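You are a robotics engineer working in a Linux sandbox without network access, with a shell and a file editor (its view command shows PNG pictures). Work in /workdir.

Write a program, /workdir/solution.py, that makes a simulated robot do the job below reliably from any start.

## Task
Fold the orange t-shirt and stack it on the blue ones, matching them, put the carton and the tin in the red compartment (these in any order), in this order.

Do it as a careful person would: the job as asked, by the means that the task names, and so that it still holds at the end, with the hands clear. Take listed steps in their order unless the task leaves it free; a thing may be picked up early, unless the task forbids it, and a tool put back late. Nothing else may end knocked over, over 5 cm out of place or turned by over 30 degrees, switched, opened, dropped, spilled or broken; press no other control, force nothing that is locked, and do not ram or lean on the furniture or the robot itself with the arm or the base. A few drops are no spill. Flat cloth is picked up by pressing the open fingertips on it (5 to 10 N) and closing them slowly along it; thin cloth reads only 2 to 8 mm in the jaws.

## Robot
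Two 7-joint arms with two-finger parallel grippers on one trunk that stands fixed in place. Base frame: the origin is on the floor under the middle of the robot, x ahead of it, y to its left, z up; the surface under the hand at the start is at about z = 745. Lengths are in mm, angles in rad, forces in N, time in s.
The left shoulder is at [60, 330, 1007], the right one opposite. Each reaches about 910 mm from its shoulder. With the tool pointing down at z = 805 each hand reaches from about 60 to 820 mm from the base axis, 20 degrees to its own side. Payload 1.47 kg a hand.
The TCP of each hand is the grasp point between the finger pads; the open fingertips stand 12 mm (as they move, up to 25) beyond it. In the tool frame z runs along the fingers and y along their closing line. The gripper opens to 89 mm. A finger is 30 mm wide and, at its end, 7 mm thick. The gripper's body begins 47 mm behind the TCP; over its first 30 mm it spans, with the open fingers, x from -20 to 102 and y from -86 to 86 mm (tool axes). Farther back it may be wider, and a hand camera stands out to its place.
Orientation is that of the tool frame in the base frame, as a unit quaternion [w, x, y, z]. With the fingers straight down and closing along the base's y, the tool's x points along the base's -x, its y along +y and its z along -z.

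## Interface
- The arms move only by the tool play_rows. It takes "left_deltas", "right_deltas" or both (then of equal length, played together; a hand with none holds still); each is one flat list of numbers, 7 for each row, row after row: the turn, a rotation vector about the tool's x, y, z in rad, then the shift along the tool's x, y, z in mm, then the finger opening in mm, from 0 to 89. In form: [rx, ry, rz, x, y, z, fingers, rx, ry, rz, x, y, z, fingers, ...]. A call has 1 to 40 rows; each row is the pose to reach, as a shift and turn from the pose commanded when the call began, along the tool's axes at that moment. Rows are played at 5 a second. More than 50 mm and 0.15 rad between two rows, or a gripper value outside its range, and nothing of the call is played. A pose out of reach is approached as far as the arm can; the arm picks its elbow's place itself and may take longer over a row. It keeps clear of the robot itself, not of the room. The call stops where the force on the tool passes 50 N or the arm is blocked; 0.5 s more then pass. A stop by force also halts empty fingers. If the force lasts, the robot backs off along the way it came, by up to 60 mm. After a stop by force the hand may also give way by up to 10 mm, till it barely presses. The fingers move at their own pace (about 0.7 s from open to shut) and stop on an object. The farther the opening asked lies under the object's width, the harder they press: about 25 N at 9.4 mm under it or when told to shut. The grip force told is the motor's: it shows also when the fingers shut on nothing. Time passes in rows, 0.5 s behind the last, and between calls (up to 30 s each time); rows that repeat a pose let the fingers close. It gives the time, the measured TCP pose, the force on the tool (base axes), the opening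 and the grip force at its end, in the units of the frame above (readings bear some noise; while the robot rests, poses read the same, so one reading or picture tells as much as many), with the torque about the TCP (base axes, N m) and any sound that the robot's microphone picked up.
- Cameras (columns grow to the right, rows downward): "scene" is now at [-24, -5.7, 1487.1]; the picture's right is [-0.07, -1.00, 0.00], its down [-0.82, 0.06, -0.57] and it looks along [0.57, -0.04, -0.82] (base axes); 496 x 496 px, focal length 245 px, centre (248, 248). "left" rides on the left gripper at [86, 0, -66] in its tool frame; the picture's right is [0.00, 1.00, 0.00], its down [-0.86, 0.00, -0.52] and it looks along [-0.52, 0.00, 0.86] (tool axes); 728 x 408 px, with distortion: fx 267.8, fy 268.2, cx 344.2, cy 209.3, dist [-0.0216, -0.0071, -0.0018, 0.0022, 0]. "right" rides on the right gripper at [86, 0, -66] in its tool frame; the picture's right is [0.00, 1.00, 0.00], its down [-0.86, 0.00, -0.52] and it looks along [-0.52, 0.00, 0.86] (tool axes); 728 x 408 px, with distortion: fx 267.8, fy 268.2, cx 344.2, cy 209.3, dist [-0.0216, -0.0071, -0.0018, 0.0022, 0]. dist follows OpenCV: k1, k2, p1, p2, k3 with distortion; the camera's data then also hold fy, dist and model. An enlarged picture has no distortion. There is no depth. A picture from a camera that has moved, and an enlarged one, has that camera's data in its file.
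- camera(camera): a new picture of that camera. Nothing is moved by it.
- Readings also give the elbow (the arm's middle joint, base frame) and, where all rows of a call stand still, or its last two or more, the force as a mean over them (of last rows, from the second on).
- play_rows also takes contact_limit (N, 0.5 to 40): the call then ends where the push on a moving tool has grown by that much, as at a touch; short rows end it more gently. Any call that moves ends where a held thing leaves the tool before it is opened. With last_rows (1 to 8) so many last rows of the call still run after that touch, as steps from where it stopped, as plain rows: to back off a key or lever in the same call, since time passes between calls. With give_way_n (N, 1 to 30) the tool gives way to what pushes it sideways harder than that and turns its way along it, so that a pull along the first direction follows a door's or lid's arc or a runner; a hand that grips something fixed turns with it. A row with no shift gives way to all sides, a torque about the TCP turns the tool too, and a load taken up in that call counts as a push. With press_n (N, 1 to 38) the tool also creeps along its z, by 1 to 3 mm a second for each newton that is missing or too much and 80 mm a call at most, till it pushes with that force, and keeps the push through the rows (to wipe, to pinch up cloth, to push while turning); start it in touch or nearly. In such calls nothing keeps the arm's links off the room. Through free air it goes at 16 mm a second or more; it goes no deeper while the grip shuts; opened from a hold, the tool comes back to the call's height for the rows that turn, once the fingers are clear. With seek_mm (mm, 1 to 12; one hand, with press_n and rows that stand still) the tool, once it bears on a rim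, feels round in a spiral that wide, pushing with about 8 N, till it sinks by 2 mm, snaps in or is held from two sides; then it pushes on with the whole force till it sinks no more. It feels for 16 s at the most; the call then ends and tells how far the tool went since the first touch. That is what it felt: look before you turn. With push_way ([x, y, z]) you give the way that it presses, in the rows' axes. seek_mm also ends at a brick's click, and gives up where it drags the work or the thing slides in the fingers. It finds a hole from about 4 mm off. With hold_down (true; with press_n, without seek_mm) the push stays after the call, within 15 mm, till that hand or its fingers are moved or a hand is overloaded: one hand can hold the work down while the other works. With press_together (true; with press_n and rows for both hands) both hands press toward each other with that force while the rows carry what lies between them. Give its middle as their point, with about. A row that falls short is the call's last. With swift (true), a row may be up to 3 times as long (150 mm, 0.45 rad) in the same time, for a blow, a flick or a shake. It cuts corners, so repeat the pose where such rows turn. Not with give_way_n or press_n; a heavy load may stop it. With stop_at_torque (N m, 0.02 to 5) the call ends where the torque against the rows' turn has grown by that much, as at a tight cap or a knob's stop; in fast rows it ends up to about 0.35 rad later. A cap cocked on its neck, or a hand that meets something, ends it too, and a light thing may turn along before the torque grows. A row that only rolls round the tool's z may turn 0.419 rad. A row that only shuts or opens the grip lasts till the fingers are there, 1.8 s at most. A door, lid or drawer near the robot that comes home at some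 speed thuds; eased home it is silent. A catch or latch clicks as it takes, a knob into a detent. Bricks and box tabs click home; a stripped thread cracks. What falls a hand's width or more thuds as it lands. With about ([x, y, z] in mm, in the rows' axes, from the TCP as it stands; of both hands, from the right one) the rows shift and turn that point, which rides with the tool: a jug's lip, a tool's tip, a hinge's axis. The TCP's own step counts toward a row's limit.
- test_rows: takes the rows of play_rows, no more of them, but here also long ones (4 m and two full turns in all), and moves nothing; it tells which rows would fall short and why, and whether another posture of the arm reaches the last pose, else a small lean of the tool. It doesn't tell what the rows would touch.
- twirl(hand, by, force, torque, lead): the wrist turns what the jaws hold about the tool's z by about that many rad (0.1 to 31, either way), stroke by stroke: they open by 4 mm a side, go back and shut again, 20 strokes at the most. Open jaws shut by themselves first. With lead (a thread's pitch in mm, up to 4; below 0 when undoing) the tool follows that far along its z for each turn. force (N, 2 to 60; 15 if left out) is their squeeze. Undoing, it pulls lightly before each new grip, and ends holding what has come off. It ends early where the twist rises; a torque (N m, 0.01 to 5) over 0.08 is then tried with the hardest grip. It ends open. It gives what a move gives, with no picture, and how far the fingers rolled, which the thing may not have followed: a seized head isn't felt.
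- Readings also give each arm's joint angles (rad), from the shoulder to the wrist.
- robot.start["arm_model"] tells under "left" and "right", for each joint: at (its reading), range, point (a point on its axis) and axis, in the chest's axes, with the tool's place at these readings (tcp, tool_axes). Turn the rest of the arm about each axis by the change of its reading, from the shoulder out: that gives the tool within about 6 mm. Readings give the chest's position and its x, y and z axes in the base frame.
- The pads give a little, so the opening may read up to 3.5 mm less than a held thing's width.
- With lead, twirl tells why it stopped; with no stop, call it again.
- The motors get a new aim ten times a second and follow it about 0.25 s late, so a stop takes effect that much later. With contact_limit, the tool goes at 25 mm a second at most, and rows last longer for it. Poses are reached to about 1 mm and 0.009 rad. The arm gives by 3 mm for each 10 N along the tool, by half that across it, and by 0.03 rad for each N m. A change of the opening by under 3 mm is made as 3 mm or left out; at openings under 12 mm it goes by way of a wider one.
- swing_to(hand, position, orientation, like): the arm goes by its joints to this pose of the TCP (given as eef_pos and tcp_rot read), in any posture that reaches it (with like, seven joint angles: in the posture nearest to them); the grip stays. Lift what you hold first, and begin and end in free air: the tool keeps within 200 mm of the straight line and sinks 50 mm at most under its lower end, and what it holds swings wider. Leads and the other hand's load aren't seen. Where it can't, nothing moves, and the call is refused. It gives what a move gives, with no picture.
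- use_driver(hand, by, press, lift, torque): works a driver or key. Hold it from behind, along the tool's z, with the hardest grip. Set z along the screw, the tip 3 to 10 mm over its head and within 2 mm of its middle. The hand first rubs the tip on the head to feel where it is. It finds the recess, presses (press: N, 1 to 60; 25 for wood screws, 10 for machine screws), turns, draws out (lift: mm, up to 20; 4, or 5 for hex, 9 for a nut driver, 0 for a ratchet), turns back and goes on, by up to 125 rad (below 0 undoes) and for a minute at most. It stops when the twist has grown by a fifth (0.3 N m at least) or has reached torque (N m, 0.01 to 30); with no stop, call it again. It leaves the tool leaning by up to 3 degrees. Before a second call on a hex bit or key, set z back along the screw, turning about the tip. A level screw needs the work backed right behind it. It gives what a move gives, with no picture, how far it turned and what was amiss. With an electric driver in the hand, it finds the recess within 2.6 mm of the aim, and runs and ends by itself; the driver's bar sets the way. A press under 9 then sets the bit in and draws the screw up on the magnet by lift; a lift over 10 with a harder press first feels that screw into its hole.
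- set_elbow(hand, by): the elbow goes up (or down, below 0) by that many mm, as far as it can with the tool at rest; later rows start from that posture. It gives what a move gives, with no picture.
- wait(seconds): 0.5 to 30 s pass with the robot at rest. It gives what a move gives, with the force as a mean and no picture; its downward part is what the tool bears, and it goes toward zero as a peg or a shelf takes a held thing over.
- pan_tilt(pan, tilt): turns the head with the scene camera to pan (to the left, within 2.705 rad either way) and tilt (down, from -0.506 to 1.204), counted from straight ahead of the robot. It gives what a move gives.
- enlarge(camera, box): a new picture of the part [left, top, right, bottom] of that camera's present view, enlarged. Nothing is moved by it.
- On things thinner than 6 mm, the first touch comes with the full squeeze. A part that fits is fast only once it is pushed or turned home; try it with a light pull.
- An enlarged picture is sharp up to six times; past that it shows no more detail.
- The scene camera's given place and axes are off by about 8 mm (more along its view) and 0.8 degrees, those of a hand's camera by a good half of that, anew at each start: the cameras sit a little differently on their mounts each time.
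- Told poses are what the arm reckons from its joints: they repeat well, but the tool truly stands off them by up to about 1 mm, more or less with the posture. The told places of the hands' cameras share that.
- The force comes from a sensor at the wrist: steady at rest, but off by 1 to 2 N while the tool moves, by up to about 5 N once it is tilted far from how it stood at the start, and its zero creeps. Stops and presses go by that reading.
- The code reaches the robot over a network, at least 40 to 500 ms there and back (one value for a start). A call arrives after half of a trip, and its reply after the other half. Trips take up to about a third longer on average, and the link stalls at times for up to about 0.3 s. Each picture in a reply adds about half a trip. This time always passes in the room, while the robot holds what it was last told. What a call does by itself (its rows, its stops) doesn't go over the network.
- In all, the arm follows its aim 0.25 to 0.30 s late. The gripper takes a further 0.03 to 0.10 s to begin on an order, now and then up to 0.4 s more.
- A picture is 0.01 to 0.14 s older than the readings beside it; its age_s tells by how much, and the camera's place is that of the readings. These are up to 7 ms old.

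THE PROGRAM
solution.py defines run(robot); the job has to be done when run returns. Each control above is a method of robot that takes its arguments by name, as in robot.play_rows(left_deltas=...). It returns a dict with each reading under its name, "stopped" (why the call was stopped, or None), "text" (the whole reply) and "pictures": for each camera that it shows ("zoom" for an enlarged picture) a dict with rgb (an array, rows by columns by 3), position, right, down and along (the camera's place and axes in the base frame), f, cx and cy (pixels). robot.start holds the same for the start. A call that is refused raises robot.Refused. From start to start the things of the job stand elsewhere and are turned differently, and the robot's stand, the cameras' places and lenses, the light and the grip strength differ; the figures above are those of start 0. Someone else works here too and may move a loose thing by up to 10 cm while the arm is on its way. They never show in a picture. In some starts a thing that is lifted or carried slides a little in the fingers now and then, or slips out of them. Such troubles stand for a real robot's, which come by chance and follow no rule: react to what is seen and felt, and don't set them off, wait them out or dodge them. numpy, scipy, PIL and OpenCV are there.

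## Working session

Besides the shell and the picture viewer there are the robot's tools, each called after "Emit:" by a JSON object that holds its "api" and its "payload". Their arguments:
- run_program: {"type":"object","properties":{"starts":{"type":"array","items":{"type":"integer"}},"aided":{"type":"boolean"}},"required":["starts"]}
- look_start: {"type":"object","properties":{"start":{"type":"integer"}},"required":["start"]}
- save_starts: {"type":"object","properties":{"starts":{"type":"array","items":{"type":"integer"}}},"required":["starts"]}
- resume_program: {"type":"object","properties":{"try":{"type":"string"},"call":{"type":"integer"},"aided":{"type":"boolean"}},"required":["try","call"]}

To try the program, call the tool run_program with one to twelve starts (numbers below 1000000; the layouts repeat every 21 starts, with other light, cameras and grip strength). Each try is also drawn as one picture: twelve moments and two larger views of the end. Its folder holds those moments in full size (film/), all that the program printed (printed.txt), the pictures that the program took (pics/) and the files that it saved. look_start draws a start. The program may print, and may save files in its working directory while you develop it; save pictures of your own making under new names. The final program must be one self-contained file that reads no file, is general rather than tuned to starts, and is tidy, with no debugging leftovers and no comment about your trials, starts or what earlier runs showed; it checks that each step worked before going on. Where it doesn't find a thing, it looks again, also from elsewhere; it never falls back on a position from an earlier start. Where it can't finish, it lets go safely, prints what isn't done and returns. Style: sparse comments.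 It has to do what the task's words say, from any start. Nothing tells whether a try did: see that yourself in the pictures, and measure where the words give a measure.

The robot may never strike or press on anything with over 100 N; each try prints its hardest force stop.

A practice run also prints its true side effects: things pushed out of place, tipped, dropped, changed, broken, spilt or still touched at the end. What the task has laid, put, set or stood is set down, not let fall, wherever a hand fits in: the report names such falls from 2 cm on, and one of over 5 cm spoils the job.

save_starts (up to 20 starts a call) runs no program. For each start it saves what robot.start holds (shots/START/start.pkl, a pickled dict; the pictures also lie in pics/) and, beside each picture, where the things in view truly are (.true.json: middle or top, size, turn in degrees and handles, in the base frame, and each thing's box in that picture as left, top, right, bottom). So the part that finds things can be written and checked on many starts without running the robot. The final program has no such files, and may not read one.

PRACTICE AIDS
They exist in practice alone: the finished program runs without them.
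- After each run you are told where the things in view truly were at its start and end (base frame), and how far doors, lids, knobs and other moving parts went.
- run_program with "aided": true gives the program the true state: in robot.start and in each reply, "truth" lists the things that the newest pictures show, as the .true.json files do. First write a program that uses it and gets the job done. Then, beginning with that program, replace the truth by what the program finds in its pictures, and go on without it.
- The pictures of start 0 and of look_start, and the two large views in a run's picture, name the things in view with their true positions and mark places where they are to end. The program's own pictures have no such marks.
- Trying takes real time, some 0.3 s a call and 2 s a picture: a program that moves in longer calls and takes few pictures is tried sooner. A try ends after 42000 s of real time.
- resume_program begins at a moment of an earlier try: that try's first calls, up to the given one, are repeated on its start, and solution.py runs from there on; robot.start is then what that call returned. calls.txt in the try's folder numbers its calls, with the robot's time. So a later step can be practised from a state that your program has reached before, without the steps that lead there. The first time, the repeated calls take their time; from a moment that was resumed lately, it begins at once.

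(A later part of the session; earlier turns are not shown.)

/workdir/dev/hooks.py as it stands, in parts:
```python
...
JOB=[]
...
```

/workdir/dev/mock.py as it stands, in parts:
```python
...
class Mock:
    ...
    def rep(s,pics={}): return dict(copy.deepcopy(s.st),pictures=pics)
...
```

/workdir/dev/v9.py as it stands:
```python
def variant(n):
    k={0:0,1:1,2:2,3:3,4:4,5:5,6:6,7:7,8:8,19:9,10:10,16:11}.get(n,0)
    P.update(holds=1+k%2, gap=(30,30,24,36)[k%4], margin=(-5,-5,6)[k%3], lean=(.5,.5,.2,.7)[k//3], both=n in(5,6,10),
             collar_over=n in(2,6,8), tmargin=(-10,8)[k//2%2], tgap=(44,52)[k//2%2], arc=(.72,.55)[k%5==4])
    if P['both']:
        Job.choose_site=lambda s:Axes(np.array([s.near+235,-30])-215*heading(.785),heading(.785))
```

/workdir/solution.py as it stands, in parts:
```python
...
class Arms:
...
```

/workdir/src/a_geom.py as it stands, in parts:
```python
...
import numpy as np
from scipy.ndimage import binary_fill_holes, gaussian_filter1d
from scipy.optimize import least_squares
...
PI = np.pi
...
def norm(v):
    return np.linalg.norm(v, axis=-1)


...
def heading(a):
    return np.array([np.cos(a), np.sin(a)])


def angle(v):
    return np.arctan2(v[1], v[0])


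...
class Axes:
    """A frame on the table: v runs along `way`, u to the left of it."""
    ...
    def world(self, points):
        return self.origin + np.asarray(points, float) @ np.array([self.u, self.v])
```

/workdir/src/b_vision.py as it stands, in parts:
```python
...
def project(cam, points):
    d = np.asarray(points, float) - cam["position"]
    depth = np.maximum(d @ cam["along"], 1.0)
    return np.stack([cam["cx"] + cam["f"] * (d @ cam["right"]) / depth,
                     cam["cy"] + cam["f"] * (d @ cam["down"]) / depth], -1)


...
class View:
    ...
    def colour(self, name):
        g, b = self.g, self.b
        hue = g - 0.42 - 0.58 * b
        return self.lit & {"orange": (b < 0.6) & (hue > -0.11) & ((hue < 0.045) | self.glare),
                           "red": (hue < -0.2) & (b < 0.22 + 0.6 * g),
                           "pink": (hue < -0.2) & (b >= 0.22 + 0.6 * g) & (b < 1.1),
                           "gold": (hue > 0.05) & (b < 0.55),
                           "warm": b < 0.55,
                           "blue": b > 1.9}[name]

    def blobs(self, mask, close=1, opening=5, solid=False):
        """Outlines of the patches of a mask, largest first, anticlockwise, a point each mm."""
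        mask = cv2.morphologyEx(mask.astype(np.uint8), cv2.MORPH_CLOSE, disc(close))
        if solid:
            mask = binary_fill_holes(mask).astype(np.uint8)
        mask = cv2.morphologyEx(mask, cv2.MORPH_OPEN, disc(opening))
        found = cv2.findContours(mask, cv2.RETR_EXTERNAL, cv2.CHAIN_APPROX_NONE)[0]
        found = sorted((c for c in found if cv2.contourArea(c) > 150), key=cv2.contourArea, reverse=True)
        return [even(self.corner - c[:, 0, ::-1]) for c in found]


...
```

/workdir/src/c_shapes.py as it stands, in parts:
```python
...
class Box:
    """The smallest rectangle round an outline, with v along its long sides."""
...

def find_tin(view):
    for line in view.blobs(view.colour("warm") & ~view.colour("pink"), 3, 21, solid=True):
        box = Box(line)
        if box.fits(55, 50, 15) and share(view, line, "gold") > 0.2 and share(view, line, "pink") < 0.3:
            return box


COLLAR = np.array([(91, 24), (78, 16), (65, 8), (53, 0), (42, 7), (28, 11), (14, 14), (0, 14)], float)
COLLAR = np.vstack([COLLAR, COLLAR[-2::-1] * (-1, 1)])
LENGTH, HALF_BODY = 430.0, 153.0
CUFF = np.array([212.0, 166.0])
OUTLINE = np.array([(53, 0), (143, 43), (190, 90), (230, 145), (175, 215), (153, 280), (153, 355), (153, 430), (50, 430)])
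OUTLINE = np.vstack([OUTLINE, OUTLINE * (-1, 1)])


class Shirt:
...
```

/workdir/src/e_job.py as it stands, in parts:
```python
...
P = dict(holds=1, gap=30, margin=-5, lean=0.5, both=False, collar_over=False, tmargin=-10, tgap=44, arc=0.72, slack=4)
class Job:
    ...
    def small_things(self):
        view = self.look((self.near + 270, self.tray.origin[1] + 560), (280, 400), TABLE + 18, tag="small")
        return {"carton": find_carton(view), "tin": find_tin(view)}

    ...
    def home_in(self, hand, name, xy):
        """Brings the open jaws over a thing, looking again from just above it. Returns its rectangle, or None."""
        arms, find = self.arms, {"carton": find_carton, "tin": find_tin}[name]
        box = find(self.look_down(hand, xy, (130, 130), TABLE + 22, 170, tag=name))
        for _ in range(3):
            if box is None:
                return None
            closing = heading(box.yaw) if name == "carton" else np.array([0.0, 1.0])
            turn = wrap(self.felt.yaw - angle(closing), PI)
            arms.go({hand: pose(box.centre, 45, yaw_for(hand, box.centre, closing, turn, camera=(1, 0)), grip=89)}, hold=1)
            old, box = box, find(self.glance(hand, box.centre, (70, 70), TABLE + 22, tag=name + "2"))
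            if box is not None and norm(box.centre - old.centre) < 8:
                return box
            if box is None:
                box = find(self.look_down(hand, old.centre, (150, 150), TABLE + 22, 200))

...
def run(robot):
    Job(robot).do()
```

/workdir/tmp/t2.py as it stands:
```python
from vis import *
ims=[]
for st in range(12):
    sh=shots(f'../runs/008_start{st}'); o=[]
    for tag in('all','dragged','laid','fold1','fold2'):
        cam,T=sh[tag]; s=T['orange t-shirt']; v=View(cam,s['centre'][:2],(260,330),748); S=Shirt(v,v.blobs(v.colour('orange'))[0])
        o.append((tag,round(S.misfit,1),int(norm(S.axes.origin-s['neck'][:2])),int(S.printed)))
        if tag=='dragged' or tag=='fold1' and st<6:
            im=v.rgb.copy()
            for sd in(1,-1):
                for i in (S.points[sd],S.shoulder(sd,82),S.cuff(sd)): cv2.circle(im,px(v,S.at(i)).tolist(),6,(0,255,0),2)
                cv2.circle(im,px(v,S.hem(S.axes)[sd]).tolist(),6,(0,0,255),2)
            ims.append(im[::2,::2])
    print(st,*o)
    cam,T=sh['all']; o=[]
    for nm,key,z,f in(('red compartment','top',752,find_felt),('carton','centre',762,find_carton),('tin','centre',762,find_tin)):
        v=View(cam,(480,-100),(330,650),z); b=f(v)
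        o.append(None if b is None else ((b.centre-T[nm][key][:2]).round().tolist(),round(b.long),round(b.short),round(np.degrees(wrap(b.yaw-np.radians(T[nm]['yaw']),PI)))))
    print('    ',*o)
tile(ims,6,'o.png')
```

View /workdir/tmp/o.png

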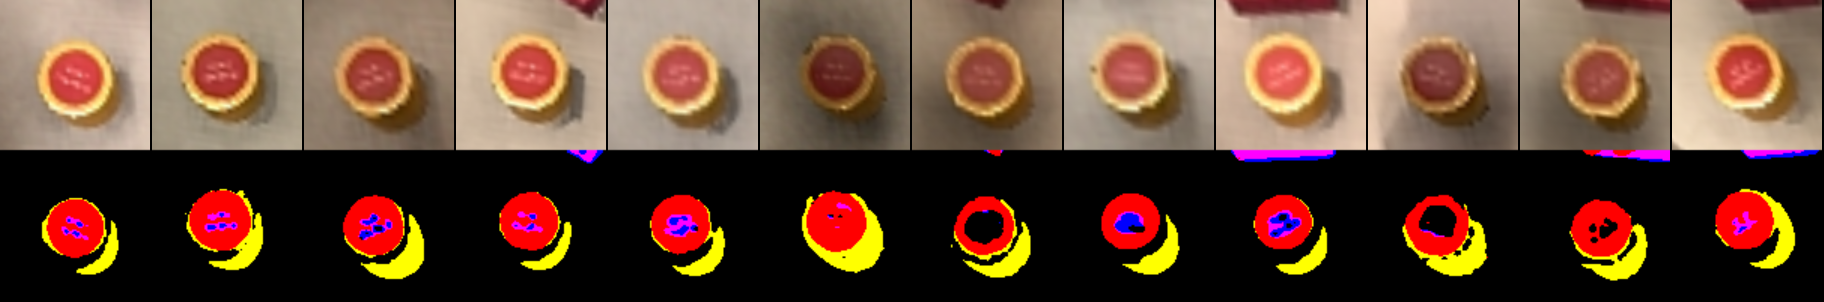

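```bash
cd /workdir; python - <<'E'
p='src/b_vision.py'; s=open(p).read()
s=s.replace('''"gold": (hue > 0.05) & (b < 0.55),
                           "warm": b < 0.55,''','''"reddish": (hue < -0.09) & (b < 1.1),
                           "gold": (hue > -0.02) & (b < 0.85),''')
s=s.replace("""        if solid:
            mask = binary_fill_holes(mask).astype(np.uint8)
""","").replace(", solid=False","")
open(p,'w').write(s)
p='src/a_geom.py'; s=open(p).read(); s=s.replace("binary_fill_holes, ",""); open(p,'w').write(s)
p='src/c_shapes.py'; s=open(p).read()
a=s.index('def find_tin'); b=s.index('COLLAR = ')
s=s[:a]+'''def find_tin(view):
    """The lid is a red disc in a gold ring."""
    radius = norm(np.moveaxis(np.mgrid[-25:26, -25:26], 0, -1))

    def within(colour, inner, outer):
        zone = ((radius >= inner) & (radius < outer)).astype(np.float32)
        return cv2.filter2D(view.colour(colour).astype(np.float32), -1, zone / zone.sum())

    score = within("reddish", 0, 18) * within("gold", 19, 24) * (1 - within("reddish", 19, 24))
    if score.max() > 0.45:
        centre = view.corner - np.unravel_index(score.argmax(), score.shape)
        return Box(centre + 25 * heading(np.linspace(0, 2 * PI, 24)).T)


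'''+s[b:]
open(p,'w').write(s)
p='src/e_job.py'; s=open(p).read(); s=s.replace("TABLE + 18, tag","TABLE + 23, tag").replace("TABLE + 22","TABLE + 25"); open(p,'w').write(s)
E
cd tmp; sed -i "s/'centre',762,find_tin/'centre',770,find_tin/; s/'centre',762,find_carton/'centre',765,find_carton/" t2.py; python t2.py | grep -v dragged
cat > ../dev/mock2.py <<'E'
"""Replays stored pictures of run 008 and draws the shirt, for dry runs."""
import pickle,numpy as np,cv2,sys
from mock import Mock
class Mock2(Mock):
    def __init__(s,n,S):
        super().__init__(n); s.S=S; s.T={t['name']:t for t in s.start['truth']}
    def enlarge(s,camera,box):
        S=s.S; assert box[2]-box[0]>10 and box[3]-box[1]>10,box
        cam=dict(position=np.array([400.,-100,2200]),right=np.array([0,-1.,0]),down=np.array([-1.,0,0]),along=np.array([0,0,-1.]),f=1450,cx=800,cy=600)
        im=np.full((1200,1600,3),(180,165,150),np.uint8)
        def poly(P,c): cv2.fillPoly(im,[np.round(S.project(cam,np.c_[P,np.full(len(P),750)])).astype(np.int32)],c)
        R=np.array([(1,1),(1,-1),(-1,-1),(-1,1)]); k=s.T['red compartment']; A=S.Axes(k['top'][:2],S.heading(np.radians(k['yaw']+90)))
        poly(A.world(R*(116,32)),(140,25,30)); poly(A.world(R*(90,110)+(0,-180)),(40,70,130)); tag=S.TAG[0]; j=S.JOB[-1]
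        for nm in('carton','tin'):
            c=np.array(s.T[nm]['centre'][:2])
            if camera=='right' and tag.startswith(nm): c=np.array([max(470, j.near + 130), max(-120, j.tray.origin[1] + 270)])
            if nm=='carton': poly(S.Axes(c,S.heading(np.radians(s.T[nm]['yaw']))).world(R*(25,35)),(220,50,105))
            else: poly(c+25*S.heading(np.linspace(0,6.3,30)).T,(230,180,60)); poly(c+18*S.heading(np.linspace(0,6.3,30)).T,(200,50,50))
        half=np.array([(0,14),(28,11),(53,0),(143,43),(246,127),(178,205),(153,185),(153,430)]); O=np.vstack([half,half[::-1]*(-1,1)]).astype(float)
        if tag=='heap': poly(np.array(s.T['orange t-shirt']['corners'])[:,:2],(200,103,42))
        elif tag=='dragged': O[:,1]=np.minimum(O[:,1],210); poly(S.Axes((640,-100),S.heading(2.9)).world(O),(200,103,42))
        elif tag[:4] in('flat','slee','side','half'):
            if tag=='side1' or tag=='sleeve-1': O[:,0]=np.minimum(O[:,0],92)
            if tag in('side-1','half'): O[:,0]=np.clip(O[:,0],-92,92)
            if tag=='half': O[:,1]=np.maximum(O[:,1],215) if S.P['collar_over'] else np.minimum(O[:,1],222)
            poly(s.site.world(O),(200,103,42))
        return s.rep({'zoom':dict(cam,rgb=im)})
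E
cat > dry.py <<'E'
import sys,os,importlib; sys.path[:0]=['/workdir','/workdir/dev']
from mock2 import Mock2; import solution as S, numpy as np
for n in map(int,sys.argv[1].split(',')):
    importlib.reload(S)
    if os.path.exists('notes.txt'): os.remove('notes.txt')
    m=Mock2(n,S); v=S.variant
    def var(n):
        v(n); f=S.Job.choose_site
        def g(s): m.site=f(s); return m.site
        S.Job.choose_site=g
    S.variant=var; leans=[]; p=S.Arms.pinch
    def pinch(s,spots,thick=5):
        r=p(s,spots,thick); leans.append([round(float(S.norm(s.q[h][4:6])),2) for h in spots]); return r
    S.Arms.pinch=pinch
    S.run(m); t=open('notes.txt').read()
    print(n,m.st['t'],m.site.origin.round(),round(np.degrees(S.angle(m.site.v))),leans,t[t.index('Traceback'):][-700:] if 'Traceback' in t else '')
E
cd ..; cat src/*.py dev/hooks.py dev/v9.py > solution.py; cd tmp; python dry.py 0,1,2,3,4,5,6,7,8,19,10,16
```

```text
     ([1.0, -0.0], 230, 62, 0) ([-8.0, -3.0], 80, 53, 0) ([-3.0, -2.0], 50, 50, 0)
     ([-1.0, 1.0], 232, 60, 1) ([-4.0, 1.0], 76, 61, -1) ([1.0, 4.0], 50, 50, -31)
     ([3.0, -2.0], 235, 61, 0) ([-7.0, -2.0], 83, 53, 1) ([-2.0, 2.0], 50, 50, 43)
     ([-1.0, 3.0], 228, 59, 0) ([-4.0, -2.0], 77, 54, 1) ([1.0, -0.0], 50, 50, -55)
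     ([1.0, -1.0], 230, 58, 1) ([-7.0, -2.0], 79, 58, 0) ([-2.0, 1.0], 50, 50, 53)
     ([-0.0, -1.0], 232, 60, 0) ([-7.0, -6.0], 72, 61, 1) ([0.0, -2.0], 50, 50, -59)
     ([3.0, -2.0], 232, 60, 1) ([-8.0, -3.0], 75, 57, 1) ([-2.0, 1.0], 50, 50, -56)
     ([1.0, -1.0], 235, 58, 1) ([-7.0, -0.0], 70, 65, 1) ([0.0, 5.0], 50, 50, 71)
     ([-2.0, 2.0], 228, 57, -1) ([-7.0, 0.0], 72, 59, 1) ([1.0, 4.0], 50, 50, 35)
     ([1.0, -1.0], 236, 61, 0) ([-9.0, -3.0], 73, 65, 1) ([-1.0, 2.0], 50, 50, 80)
     ([3.0, -1.0], 231, 59, 1) ([-10.0, -8.0], 72, 58, 1) ([-3.0, -5.0], 50, 50, 83)
     ([2.0, -0.0], 231, 61, 0) ([-3.0, -4.0], 80, 55, 0) ([1.0, 0.0], 50, 50, 31)
0 167.7 [ 309. -180.] 17 [[0.0], [0.0, 0.0], [0.0], [0.0], [0.0], [0.0], [0.0, 0.0], [0.0]] 
1 181.2 [ 325. -300.] 29 [[0.0], [0.0, 0.0], [0.0, 0.0], [0.0], [0.0], [0.0], [0.0], [0.0, 0.0], [0.0]] 
2 168.7 [298. -60.] 6 [[0.1], [0.0, 0.0], [0.0], [0.0], [0.0], [0.0], [0.0, 0.0], [0.0]] 
3 180.8 [ 322. -300.] 29 [[0.14], [0.0, 0.0], [0.0, 0.0], [0.0], [0.0], [0.0], [0.0], [0.0, 0.0], [0.0]] 
4 166.5 [ 362. -180.] 17 [[0.0], [0.0, 0.0], [0.0], [0.0], [0.0], [0.16], [0.16, 0.14], [0.0]] 
5 161.6 [ 330. -182.] 45 [[0.0], [0.0, 0.0], [0.0, 0.0], [0.0, 0.0], [0.12, 0.0], [0.0, 0.06], [0.0]] 
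6 151.7 [ 330. -182.] 45 [[0.0], [0.0, 0.0], [0.0, 0.0], [0.1, 0.0], [0.0, 0.0], [0.0]] 
7 179.6 [296.  -4.] 0 [[0.06], [0.0, 0.0], [0.0, 0.0], [0.0], [0.0], [0.0], [0.0], [0.0, 0.0], [0.0]] 
8 163.9 [ 326. -180.] 17 [[0.08], [0.0, 0.0], [0.0], [0.0], [0.0], [0.04], [0.0, 0.0], [0.0]] 
19 184.0 [ 334. -276.] 26 [[0.22], [0.0, 0.0], [0.0, 0.0], [0.0], [0.0], [0.0], [0.02], [0.04, 0.0], [0.0]] 
10 147.3 [ 316. -182.] 45 [[0.0], [0.0, 0.0], [0.0, 0.0], [0.04, 0.0], [0.0, 0.04], [0.0]] 
16 181.4 [ 364. -188.] 17 [[0.24], [0.0, 0.0], [0.0, 0.0], [0.0], [0.0], [0.0], [0.16], [0.16, 0.14], [0.0]] 
```

```bash
cd /workdir; ls; wc -l src/*.py dev/*.py solution.py; ls runs | tail -5
```

```text
dev
pics
runs
shots
solution.py
src
start0
tmp
    57 src/a_geom.py
    74 src/b_vision.py
   143 src/c_shapes.py
   175 src/d_arms.py
   331 src/e_job.py
   143 dev/base.py
    21 dev/e1.py
    24 dev/e2.py
    24 dev/e3.py
    38 dev/e4.py
    30 dev/e5.py
   128 dev/e6.py
    49 dev/hooks.py
    30 dev/mock.py
    27 dev/mock2.py
     6 dev/v9.py
   835 solution.py
  2135 total
008_start5
008_start6
008_start7
008_start8
008_start9
```

```bash
cd /workdir; cat src/a_geom.py src/b_vision.py src/c_shapes.py
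```

```text
"""Fold the orange t-shirt, stack it on the blue pile, then put the carton and the tin in the red compartment."""
import cv2
import numpy as np
from scipy.ndimage import gaussian_filter1d
from scipy.optimize import least_squares
from scipy.spatial.transform import Rotation

PI = np.pi
HANDS = ("left", "right")
SIDE = {"left": 1, "right": -1}
SHOULDER = {h: np.array([60.0, 330.0 * SIDE[h], 1007.0]) for h in HANDS}
DOWN = np.diag([-1.0, 1.0, -1.0])
TABLE = 745.0
TIP = 25.0


class Trouble(Exception):
    pass


def norm(v):
    return np.linalg.norm(v, axis=-1)


def unit(v):
    return np.asarray(v, float) / max(norm(v), 1e-9)


def heading(a):
    return np.array([np.cos(a), np.sin(a)])


def angle(v):
    return np.arctan2(v[1], v[0])


def left_of(v):
    return np.array([-v[1], v[0]])


def wrap(a, period=2 * PI):
    return (a + period / 2) % period - period / 2


class Axes:
    """A frame on the table: v runs along `way`, u to the left of it."""

    def __init__(self, origin, way):
        self.origin, self.v = np.asarray(origin, float), unit(way)
        self.u = left_of(self.v)

    def local(self, points):
        return (np.asarray(points) - self.origin) @ np.array([self.u, self.v]).T

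    def world(self, points):
        return self.origin + np.asarray(points, float) @ np.array([self.u, self.v])


# ---------------------------------------------------------------- pictures

def project(cam, points):
    d = np.asarray(points, float) - cam["position"]
    depth = np.maximum(d @ cam["along"], 1.0)
    return np.stack([cam["cx"] + cam["f"] * (d @ cam["right"]) / depth,
                     cam["cy"] + cam["f"] * (d @ cam["down"]) / depth], -1)


def corrected(cam, fix):
    turn = Rotation.from_rotvec(fix[3:]).as_matrix()
    axes = {k: turn @ cam[k] for k in ("right", "down", "along")}
    return dict(cam, position=cam["position"] + fix[:3], **axes)


def disc(size):
    return cv2.getStructuringElement(cv2.MORPH_ELLIPSE, (size, size))


class View:
    """A picture redrawn from above on a level plane, 1 mm a pixel."""

    def __init__(self, cam, centre, half, z, white=None):
        self.corner = np.asarray(centre, float) + half
        rows, cols = np.mgrid[:int(2 * half[0]), :int(2 * half[1])]
        plane = np.stack([self.corner[0] - rows, self.corner[1] - cols, np.full(rows.shape, z)], -1)
        uv = project(cam, plane).astype(np.float32)
        self.rgb = cv2.remap(cam["rgb"], uv[..., 0], uv[..., 1], cv2.INTER_LINEAR)
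        soft = cv2.GaussianBlur(self.rgb.astype(np.float32), (0, 0), 1.0) + 2
        if white is None:
            pale = (soft.min(2) > 0.62 * soft.max(2)) & (soft.min(2) > 60) & (soft.max(2) < 245)
            white = np.median(soft[pale], 0) if pale.any() else np.ones(3)
        self.white, self.glare, self.lit = white, soft[..., 0] > 250, soft.max(2) > 22
        r, g, b = np.moveaxis(soft / white, 2, 0)
        self.g, self.b = g / r, b / r

    def colour(self, name):
        g, b = self.g, self.b
        hue = g - 0.42 - 0.58 * b
        return self.lit & {"orange": (b < 0.6) & (hue > -0.11) & ((hue < 0.045) | self.glare),
                           "red": (hue < -0.2) & (b < 0.22 + 0.6 * g),
                           "pink": (hue < -0.2) & (b >= 0.22 + 0.6 * g) & (b < 1.1),
                           "reddish": (hue < -0.09) & (b < 1.1),
                           "gold": (hue > -0.02) & (b < 0.85),
                           "blue": b > 1.9}[name]

    def blobs(self, mask, close=1, opening=5):
        """Outlines of the patches of a mask, largest first, anticlockwise, a point each mm."""
        mask = cv2.morphologyEx(mask.astype(np.uint8), cv2.MORPH_CLOSE, disc(close))
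        mask = cv2.morphologyEx(mask, cv2.MORPH_OPEN, disc(opening))
        found = cv2.findContours(mask, cv2.RETR_EXTERNAL, cv2.CHAIN_APPROX_NONE)[0]
        found = sorted((c for c in found if cv2.contourArea(c) > 150), key=cv2.contourArea, reverse=True)
        return [even(self.corner - c[:, 0, ::-1]) for c in found]


def even(line):
    line = gaussian_filter1d(line.astype(float), 1.5, axis=0, mode="wrap")
    if cv2.contourArea(line.astype(np.float32), True) < 0:
        line = line[::-1]
    line = np.vstack([line, line[:1]])
    along = np.r_[0, np.cumsum(norm(np.diff(line, axis=0)))]
    steps = np.arange(0, along[-1], 1.0)
    return np.stack([np.interp(steps, along, line[:, i]) for i in (0, 1)], -1)


def area(line):
    return cv2.contourArea(line.astype(np.float32))


def middle(line):
    m = cv2.moments(line.astype(np.float32))
    return np.array([m["m10"], m["m01"]]) / m["m00"]


def finger_offset(cam, tip, rot):
    """Where the shut fingertips show in a picture, against where they should; and how well they match."""
    def silhouette(margin, back):
        box = [tip + rot @ [i * (15 + margin), j * (6 + margin), z]
               for i in (-1, 1) for j in (-1, 1) for z in (-back, margin)]
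        hull = cv2.convexHull(project(cam, box).astype(np.float32))
        mask = np.zeros(cam["rgb"].shape[:2], np.uint8)
        return cv2.fillConvexPoly(mask, np.round(hull * 16).astype(np.int32), 255, cv2.LINE_AA, 4) / 255

    zone = silhouette(7, 17)
    inner = silhouette(0, 45) * zone
    if not inner.any():
        return np.zeros(2), 0
    kernel = ((zone - inner) / (zone - inner).sum() - inner / inner.sum()).astype(np.float32)
    x, y, w, h = cv2.boundingRect((zone > 0).astype(np.uint8))
    span = int(45 * cam["f"] / norm(tip - cam["position"]))
    grey = np.pad(np.clip(cam["rgb"].max(2), 45, 95).astype(np.float32) / 50, span, mode="edge")
    score = cv2.matchTemplate(grey[y:y + h + 2 * span, x:x + w + 2 * span], kernel[y:y + h, x:x + w], cv2.TM_CCORR)
    row, col = np.unravel_index(score.argmax(), score.shape)
    return np.array([col - span, row - span], float), score.max()


class Box:
    """The smallest rectangle round an outline, with v along its long sides."""

    def __init__(self, line):
        centre, (a, b), degrees = cv2.minAreaRect(line.astype(np.float32))
        self.centre, self.long, self.short = np.array(centre), max(a, b), min(a, b)
        self.yaw = wrap(np.radians(degrees) + (PI / 2 if b > a else 0), PI)
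        self.fill = area(line) / max(a * b, 1)

    def fits(self, long, short, slack):
        return abs(self.long - long) < slack and abs(self.short - short) < slack


def share(view, line, colour):
    inside = np.zeros(view.g.shape, np.uint8)
    cv2.fillPoly(inside, [np.round((view.corner - line)[:, ::-1]).astype(np.int32)], 1)
    return view.colour(colour)[inside > 0].mean()


def find_felt(view):
    for line in view.blobs(view.colour("red"), 5, 11):
        box = Box(line)
        if 170 < box.long < 290 and 45 < box.short < 110:
            return box


def find_carton(view):
    for line in view.blobs(view.colour("pink"), 11, 7):
        box = Box(line)
        if box.fits(74, 54, 19) and box.fill > 0.7:
            return box


def find_tin(view):
    """The lid is a red disc in a gold ring."""
    radius = norm(np.moveaxis(np.mgrid[-25:26, -25:26], 0, -1))

    def within(colour, inner, outer):
        zone = ((radius >= inner) & (radius < outer)).astype(np.float32)
        return cv2.filter2D(view.colour(colour).astype(np.float32), -1, zone / zone.sum())

    score = within("reddish", 0, 18) * within("gold", 19, 24) * (1 - within("reddish", 19, 24))
    if score.max() > 0.45:
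        centre = view.corner - np.unravel_index(score.argmax(), score.shape)
        return Box(centre + 25 * heading(np.linspace(0, 2 * PI, 24)).T)


COLLAR = np.array([(91, 24), (78, 16), (65, 8), (53, 0), (42, 7), (28, 11), (14, 14), (0, 14)], float)
COLLAR = np.vstack([COLLAR, COLLAR[-2::-1] * (-1, 1)])
LENGTH, HALF_BODY = 430.0, 153.0
CUFF = np.array([212.0, 166.0])
OUTLINE = np.array([(53, 0), (143, 43), (190, 90), (230, 145), (175, 215), (153, 280), (153, 355), (153, 430), (50, 430)])
OUTLINE = np.vstack([OUTLINE, OUTLINE * (-1, 1)])


class Shirt:
    """The shirt's outline as it lies. Its axes start between the collar's points and run to the hem."""

    def __init__(self, view, line):
        self.line, self.area, self.middle = line, area(line), middle(line)
        self.printed = (1 - share(view, line, "orange")) * self.area
        self.misfit, self.points = self.match_collar()
        a, b = self.at(self.points[1]), self.at(self.points[-1])
        self.axes = Axes((a + b) / 2, left_of(b - a))

    def at(self, index):
        return self.line[np.asarray(index) % len(self.line)]

    def inward(self, index, span=10):
        return left_of(unit(self.at(index + span) - self.at(index - span)))

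    def match_collar(self):
        model = COLLAR @ [-1, 1j]
        model = model - model.mean()
        best = []
        for span in range(100, 126, 3):
            steps = np.r_[-45, -30, -15, np.linspace(0, span, 9).round(), span + 15, span + 30, span + 45]
            seen = self.at(np.arange(len(self.line))[:, None] + steps.astype(int)) @ [1, 1j]
            seen -= seen.mean(1, keepdims=True)
            error = (abs(seen) ** 2).sum(1) + (abs(model) ** 2).sum() - 2 * abs(seen @ model.conj())
            i = int(error.argmin())
            best.append((np.sqrt(error[i] / len(model)), i, i + span))
        misfit, a, b = min(best)
        return misfit, {1: a, -1: b}

    def shoulder(self, side, most):
        """The index farthest along a shoulder, from the collar, up to which its edge runs clear."""
        start, way = self.points[side], -side
        slope = unit(self.at(start + way * 45) - self.at(start + way * 10))
        for d in range(45, most + 18):
            step = unit(self.at(start + way * (d + 4)) - self.at(start + way * (d - 4)))
            if step @ slope < 0.75:
                break
        return start + way * (d - 17)

    def hem(self, axes):
        local = axes.local(self.line)
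        return {s: self.line[np.argmax(local @ (0.6 * s, 1))] for s in (1, -1)}

    def square_axes(self):
        hem = self.hem(self.axes)
        return Axes(self.axes.origin, (hem[1] + hem[-1]) / 2 - self.axes.origin)

    def reach(self, axes, side, v, span=4):
        """How far the cloth extends to one side at a place along its length."""
        local = axes.local(self.line)
        near = local[abs(local[:, 1] - v) < span]
        return (side * near[:, 0]).max() if len(near) else 0.0

    def end(self, axes, way, u, span=6):
        local = axes.local(self.line)
        near = local[abs(local[:, 0] - u) < span]
        return way * (way * near[:, 1]).max() if len(near) else np.nan

    def cuff(self, side):
        """The index of the middle of a sleeve's end."""
        tries = self.points[side] - side * np.arange(185, 265)
        bend = norm(self.at(tries) - (self.at(tries - 18) + self.at(tries + 18)) / 2)
        return tries[bend.argmax()] - side * 28
```

```bash
cd /workdir; cat src/d_arms.py; cat dev/hooks.py dev/v9.py
```

```text
# ---------------------------------------------------------------- arms

def pose(xy, height, yaw, lean=(0, 0), grip=0):
    """The shut fingertips' x, y and height over the table; yaw; the level way that they lean; the opening."""
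    return np.array([xy[0], xy[1], height, yaw, lean[0], lean[1], grip], float)


def edit(q, by=(0, 0, 0), **parts):
    q = q.copy()
    for name, index in (("xy", slice(0, 2)), ("height", 2), ("yaw", 3), ("lean", slice(4, 6)), ("grip", 6)):
        if name in parts:
            q[index] = parts[name]
    q[:3] += by
    return q


def frame(q):
    return (Rotation.from_rotvec([q[5], -q[4], 0]) * Rotation.from_rotvec([0, 0, q[3]])).as_matrix() @ DOWN


def tcp(q):
    return q[:3] + (0, 0, TABLE) - TIP * frame(q)[:, 2]


def azimuth(hand, point):
    return angle(np.asarray(point[:2]) - SHOULDER[hand][:2])


def distance(hand, point):
    return norm(np.asarray(point)[..., :2] - SHOULDER[hand][:2])


def wrist(hand, q):
    z = frame(q)[:, 2]
    d = tcp(q) - 247 * z - SHOULDER[hand]
    return d - 76 * unit(d - z * (d @ z))


def reachable(hand, q):
    """The pose with the tool leant outward as far as the arm's length calls for."""
    q = q.copy()
    for _ in range(60):
        if norm(wrist(hand, q)) < 632:
            break
        q[4:6] += 0.02 * heading(azimuth(hand, q))
    return q


def posture(hand, q):
    """Joint angles for a pose with the elbow up."""
    upper, fore = 297.7, 351.2
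    d = wrist(hand, q)
    way, r = angle(d), min(norm(d), 645)
    elbow = PI + 0.4 - np.arccos((upper ** 2 + fore ** 2 - r ** 2) / (2 * upper * fore))
    lift = np.arctan2(norm(d[:2]), d[2]) - np.arccos((upper ** 2 + r ** 2 - fore ** 2) / (2 * upper * r)) - 0.177
    pitch = PI - lift - elbow - q[4:6] @ heading(way)
    return [float(j) for j in (-SIDE[hand] * way, lift, 0, elbow, 0, pitch, SIDE[hand] * (q[3] - way) - PI)]


def yaw_for(hand, xy, closing, turn=0.0, camera=None):
    """A yaw that shuts the jaws along `closing`, leaves the wrist room to turn, and has the camera toward `camera`."""
    neutral = azimuth(hand, xy) + SIDE[hand] * PI
    options = angle(closing) + PI / 2 + PI * np.arange(-5, 6)

    def cost(yaw):
        twist = max(abs(yaw - neutral), abs(yaw + turn - neutral))
        return twist + 100 * (twist > 2.8) + (0 if camera is None else 5 * heading(yaw) @ unit(camera))

    return min(options, key=cost)


class Arms:
    def __init__(self, robot):
        self.robot, self.last, self.q = robot, robot.start, {}
        for h in HANDS:
            roll = self.last[h + "_joint angles"][6]
            self.q[h] = pose((0, 0), 0, azimuth(h, self.last[h + "_eef_pos"]) + SIDE[h] * (PI + roll), grip=self.width(h))
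            self.sync(h)

    def width(self, hand):
        return self.last[hand + "_grip_width"]

    def measured(self, hand):
        w, x, y, z = self.last[hand + "_tcp_rot"]
        rot = Rotation.from_quat([x, y, z, w]).as_matrix()
        return np.array(self.last[hand + "_eef_pos"]) + TIP * rot[:, 2], rot

    def sync(self, hand):
        tip, rot = self.measured(hand)
        lean = unit(rot[:2, 2]) * np.arccos(np.clip(-rot[2, 2], -1, 1))
        upright = Rotation.from_rotvec([-lean[1], lean[0], 0]).as_matrix() @ rot @ DOWN
        old = self.q[hand]
        self.q[hand] = pose(tip, tip[2] - TABLE, old[3] + wrap(angle(upright[:, 0]) - old[3]), lean, old[6])

    def call(self, name, **args):
        reply = getattr(self.robot, name)(**args)
        if "left_eef_pos" in reply:
            self.last = reply
        return reply

    def play(self, rows, **options):
        """Plays poses, a row each. Returns why the arms stopped early, or None."""
        count = max(len(v) for v in rows.values())
        for first in range(0, count, 40):
            args = {}
            for h, poses in rows.items():
                p0, r0, flat = tcp(self.q[h]), frame(self.q[h]), []
                for i in range(first, min(count, first + 40)):
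                    q = self.q[h] = poses[min(i, len(poses) - 1)]
                    flat += [*Rotation.from_matrix(r0.T @ frame(q)).as_rotvec(), *r0.T @ (tcp(q) - p0), q[6]]
                args[h + "_deltas"] = [float(x) for x in flat]
            reply = self.call("play_rows", **args, **options)
            for h in rows:
                short = any(key.startswith(h + " hand out of reach") for key in reply)
                off = norm(np.array(reply[h + "_eef_pos"]) - tcp(self.q[h])) > 9
                if reply["stopped"] or short or off or "press_n" in options:
                    self.sync(h)
            if reply["stopped"]:
                return reply["stopped"]

    def go(self, goals, step=42, hold=0, **options):
        """Moves through a list of poses for each hand, `step` mm a row at most (one value, or one for each leg)."""
        goals = {h: [reachable(h, q) for q in (g if isinstance(g, list) else [g])] for h, g in goals.items()}
        legs = max(len(g) for g in goals.values())
        now, rows = {h: self.q[h] for h in goals}, {h: [] for h in goals}
        for leg, size in enumerate(np.broadcast_to(step, legs)):
            aim = {h: g[min(leg, len(g) - 1)] for h, g in goals.items()}
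            change = {h: aim[h] - now[h] for h in goals}
            n = max(1, *(int(np.ceil(max(norm(c[:3]) / size, (abs(c[3]) + norm(c[4:6])) / 0.14))) for c in change.values()))
            for h in goals:
                rows[h] += [edit(now[h] + change[h] * i / n, grip=aim[h][6]) for i in range(1, n + 1)]
            now = aim
        return self.play({h: r + r[-1:] * hold for h, r in rows.items()}, **options)

    def swing(self, hand, q):
        """Goes through free air to a pose, with the elbow up."""
        q = reachable(hand, edit(q, grip=self.q[hand][6]))
        if np.allclose(q, self.q[hand], atol=0.02):
            return
        x, y, z, w = Rotation.from_matrix(frame(q)).as_quat()
        try:
            reply = self.call("swing_to", hand=hand, position=tcp(q).tolist(),
                              orientation=[float(v) for v in (w, x, y, z)], like=posture(hand, q))
        except self.robot.Refused:
            self.go({hand: q})
            return
        self.q[hand] = q
        if reply["stopped"] or norm(np.array(reply[hand + "_eef_pos"]) - tcp(q)) > 8:
            self.sync(hand)

    def pinch(self, spots, thick=5):
        """Pinches up cloth. A spot gives the inner finger's place, the way to the outer one, the gap and the yaw."""
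        low = {}
        for h, (inner, out, gap, yaw) in spots.items():
            low[h] = reachable(h, pose(inner + out * gap / 2, thick + 2, yaw, grip=gap))
            low[h][2] += 18 * norm(low[h][4:6])
            self.swing(h, edit(low[h], height=170))
        self.go({h: [edit(q, by=(0, 0, 22)), q] for h, q in low.items()}, step=(46, 14))
        rows = {}
        for h, (_, out, gap, _) in spots.items():
            shut = [edit(self.q[h], by=(*-out * gap / 2 * t, 0), grip=gap * (1 - t)) for t in (0.25, 0.5, 0.75, 1, 1)]
            rows[h] = [self.q[h]] * max(3, thick // 3) + shut
        self.play(rows, press_n=7)
        return all(self.width(h) > 1.5 for h in spots)

    def let_go(self, hands, gap=26):
        goals = {}
        for h in hands:
            q = edit(self.q[h], grip=gap)
            back = -frame(q)[:, 2]
            clear = edit(q, by=60 * back)
            goals[h] = [q, q, edit(q, by=16 * back), clear, edit(clear, height=max(170, clear[2]))]
        self.go(goals, step=(46, 46, 16, 30, 46))


# ---- development hooks
import pickle, time, traceback
LOG=[]; T0=time.time(); TAG=['']
def say(*a):
    with open("notes.txt","a") as f: print(*a,file=f)
STARTS=[382.6,365.1,377.0,363.6,406.8,456.4,397.0,383.5,423.6,360.3,443.0,469.1,354.7,380.4,387.5,422.5,421.4,380.0,403.6,439.1]
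def layout(robot): return int(np.argmin(np.abs(np.array(STARTS)-robot.start['left_eef_pos'][0])))
_call=Arms.call
def call(s,name,**a):
    try: r=_call(s,name,**a)
    except s.robot.Refused as e: say('REFUSED',name,e); raise
    import sys; f=sys._getframe(1); st=[]
    while f and len(st)<7:
        if f.f_code.co_name not in('play','go','w','<lambda>','do','run','_run'): st.append(f.f_code.co_name)
        if f.f_code.co_name in('do','_run'): break
        f=f.f_back
    LOG.append((TAG[0] if name=='enlarge' else '',r if name=='enlarge' else {k:v for k,v in r.items() if k!='pictures'}))
    l=s.last; I=lambda v:np.round(v).astype(int).tolist()
    say(len(LOG),name[:5],'/'.join(st[::-1]),TAG[0] if name=='enlarge' else '','t',l['t'],'real %.0f'%(time.time()-T0),*[(h[0],I(np.array(l[h+'_eef_pos'])),l[h+'_wrist_force'],l[h+'_grip_width']) for h in HANDS],[k[:5]+str(v) for k,v in r.items() if 'reach' in k] or '',r.get('stopped') or '',r.get('sound') or '')
    return r
Arms.call=call
VIEWS=[]
def tagged(fn):
    def w(s,*a,tag='',**k):
        old=TAG[0]; TAG[0]=tag or old
        try:
            v=fn(s,*a,**k)
            if TAG[0] and fn.__name__!='look_down': VIEWS.append((TAG[0],v.corner,v.white,v.rgb))
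            return v
        finally: TAG[0]=old
    return w
for _n in('look','look_down','glance'): setattr(Job,_n,tagged(getattr(Job,_n)))
def note(s,tag):
    TAG[0]=tag; q=s.arms.q['right']; c=(s.arms.q['left'][:2]+q[:2])/2 if tag=='hang' else q[:2]
    s.enlarge('scene',s.scene,c,(260,300) if tag=='hang' else (160,190),TABLE+q[2]*.6); TAG[0]=''
Job.note=note
_run=run
JOB=[]
_init=Job.__init__
def init(s,r): _init(s,r); JOB.append(s)
Job.__init__=init
def run(robot):
    try:
        variant(layout(robot)); say('variant',layout(robot),P); _run(robot)
    except Exception: say(traceback.format_exc()); print('crash')
    finally:
        j=JOB[0]; pickle.dump(LOG,open('log.pkl','wb')); pickle.dump((VIEWS,j.fix),open('views.pkl','wb'))
        say('fix',j.fix.round(3),'felt',j.felt and (j.felt.centre,j.felt.yaw),'pile',hasattr(j,'pile') and (j.pile.origin,j.pile.v))
def variant(n):
    k={0:0,1:1,2:2,3:3,4:4,5:5,6:6,7:7,8:8,19:9,10:10,16:11}.get(n,0)
    P.update(holds=1+k%2, gap=(30,30,24,36)[k%4], margin=(-5,-5,6)[k%3], lean=(.5,.5,.2,.7)[k//3], both=n in(5,6,10),
             collar_over=n in(2,6,8), tmargin=(-10,8)[k//2%2], tgap=(44,52)[k//2%2], arc=(.72,.55)[k%5==4])
    if P['both']:
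        Job.choose_site=lambda s:Axes(np.array([s.near+235,-30])-215*heading(.785),heading(.785))
```

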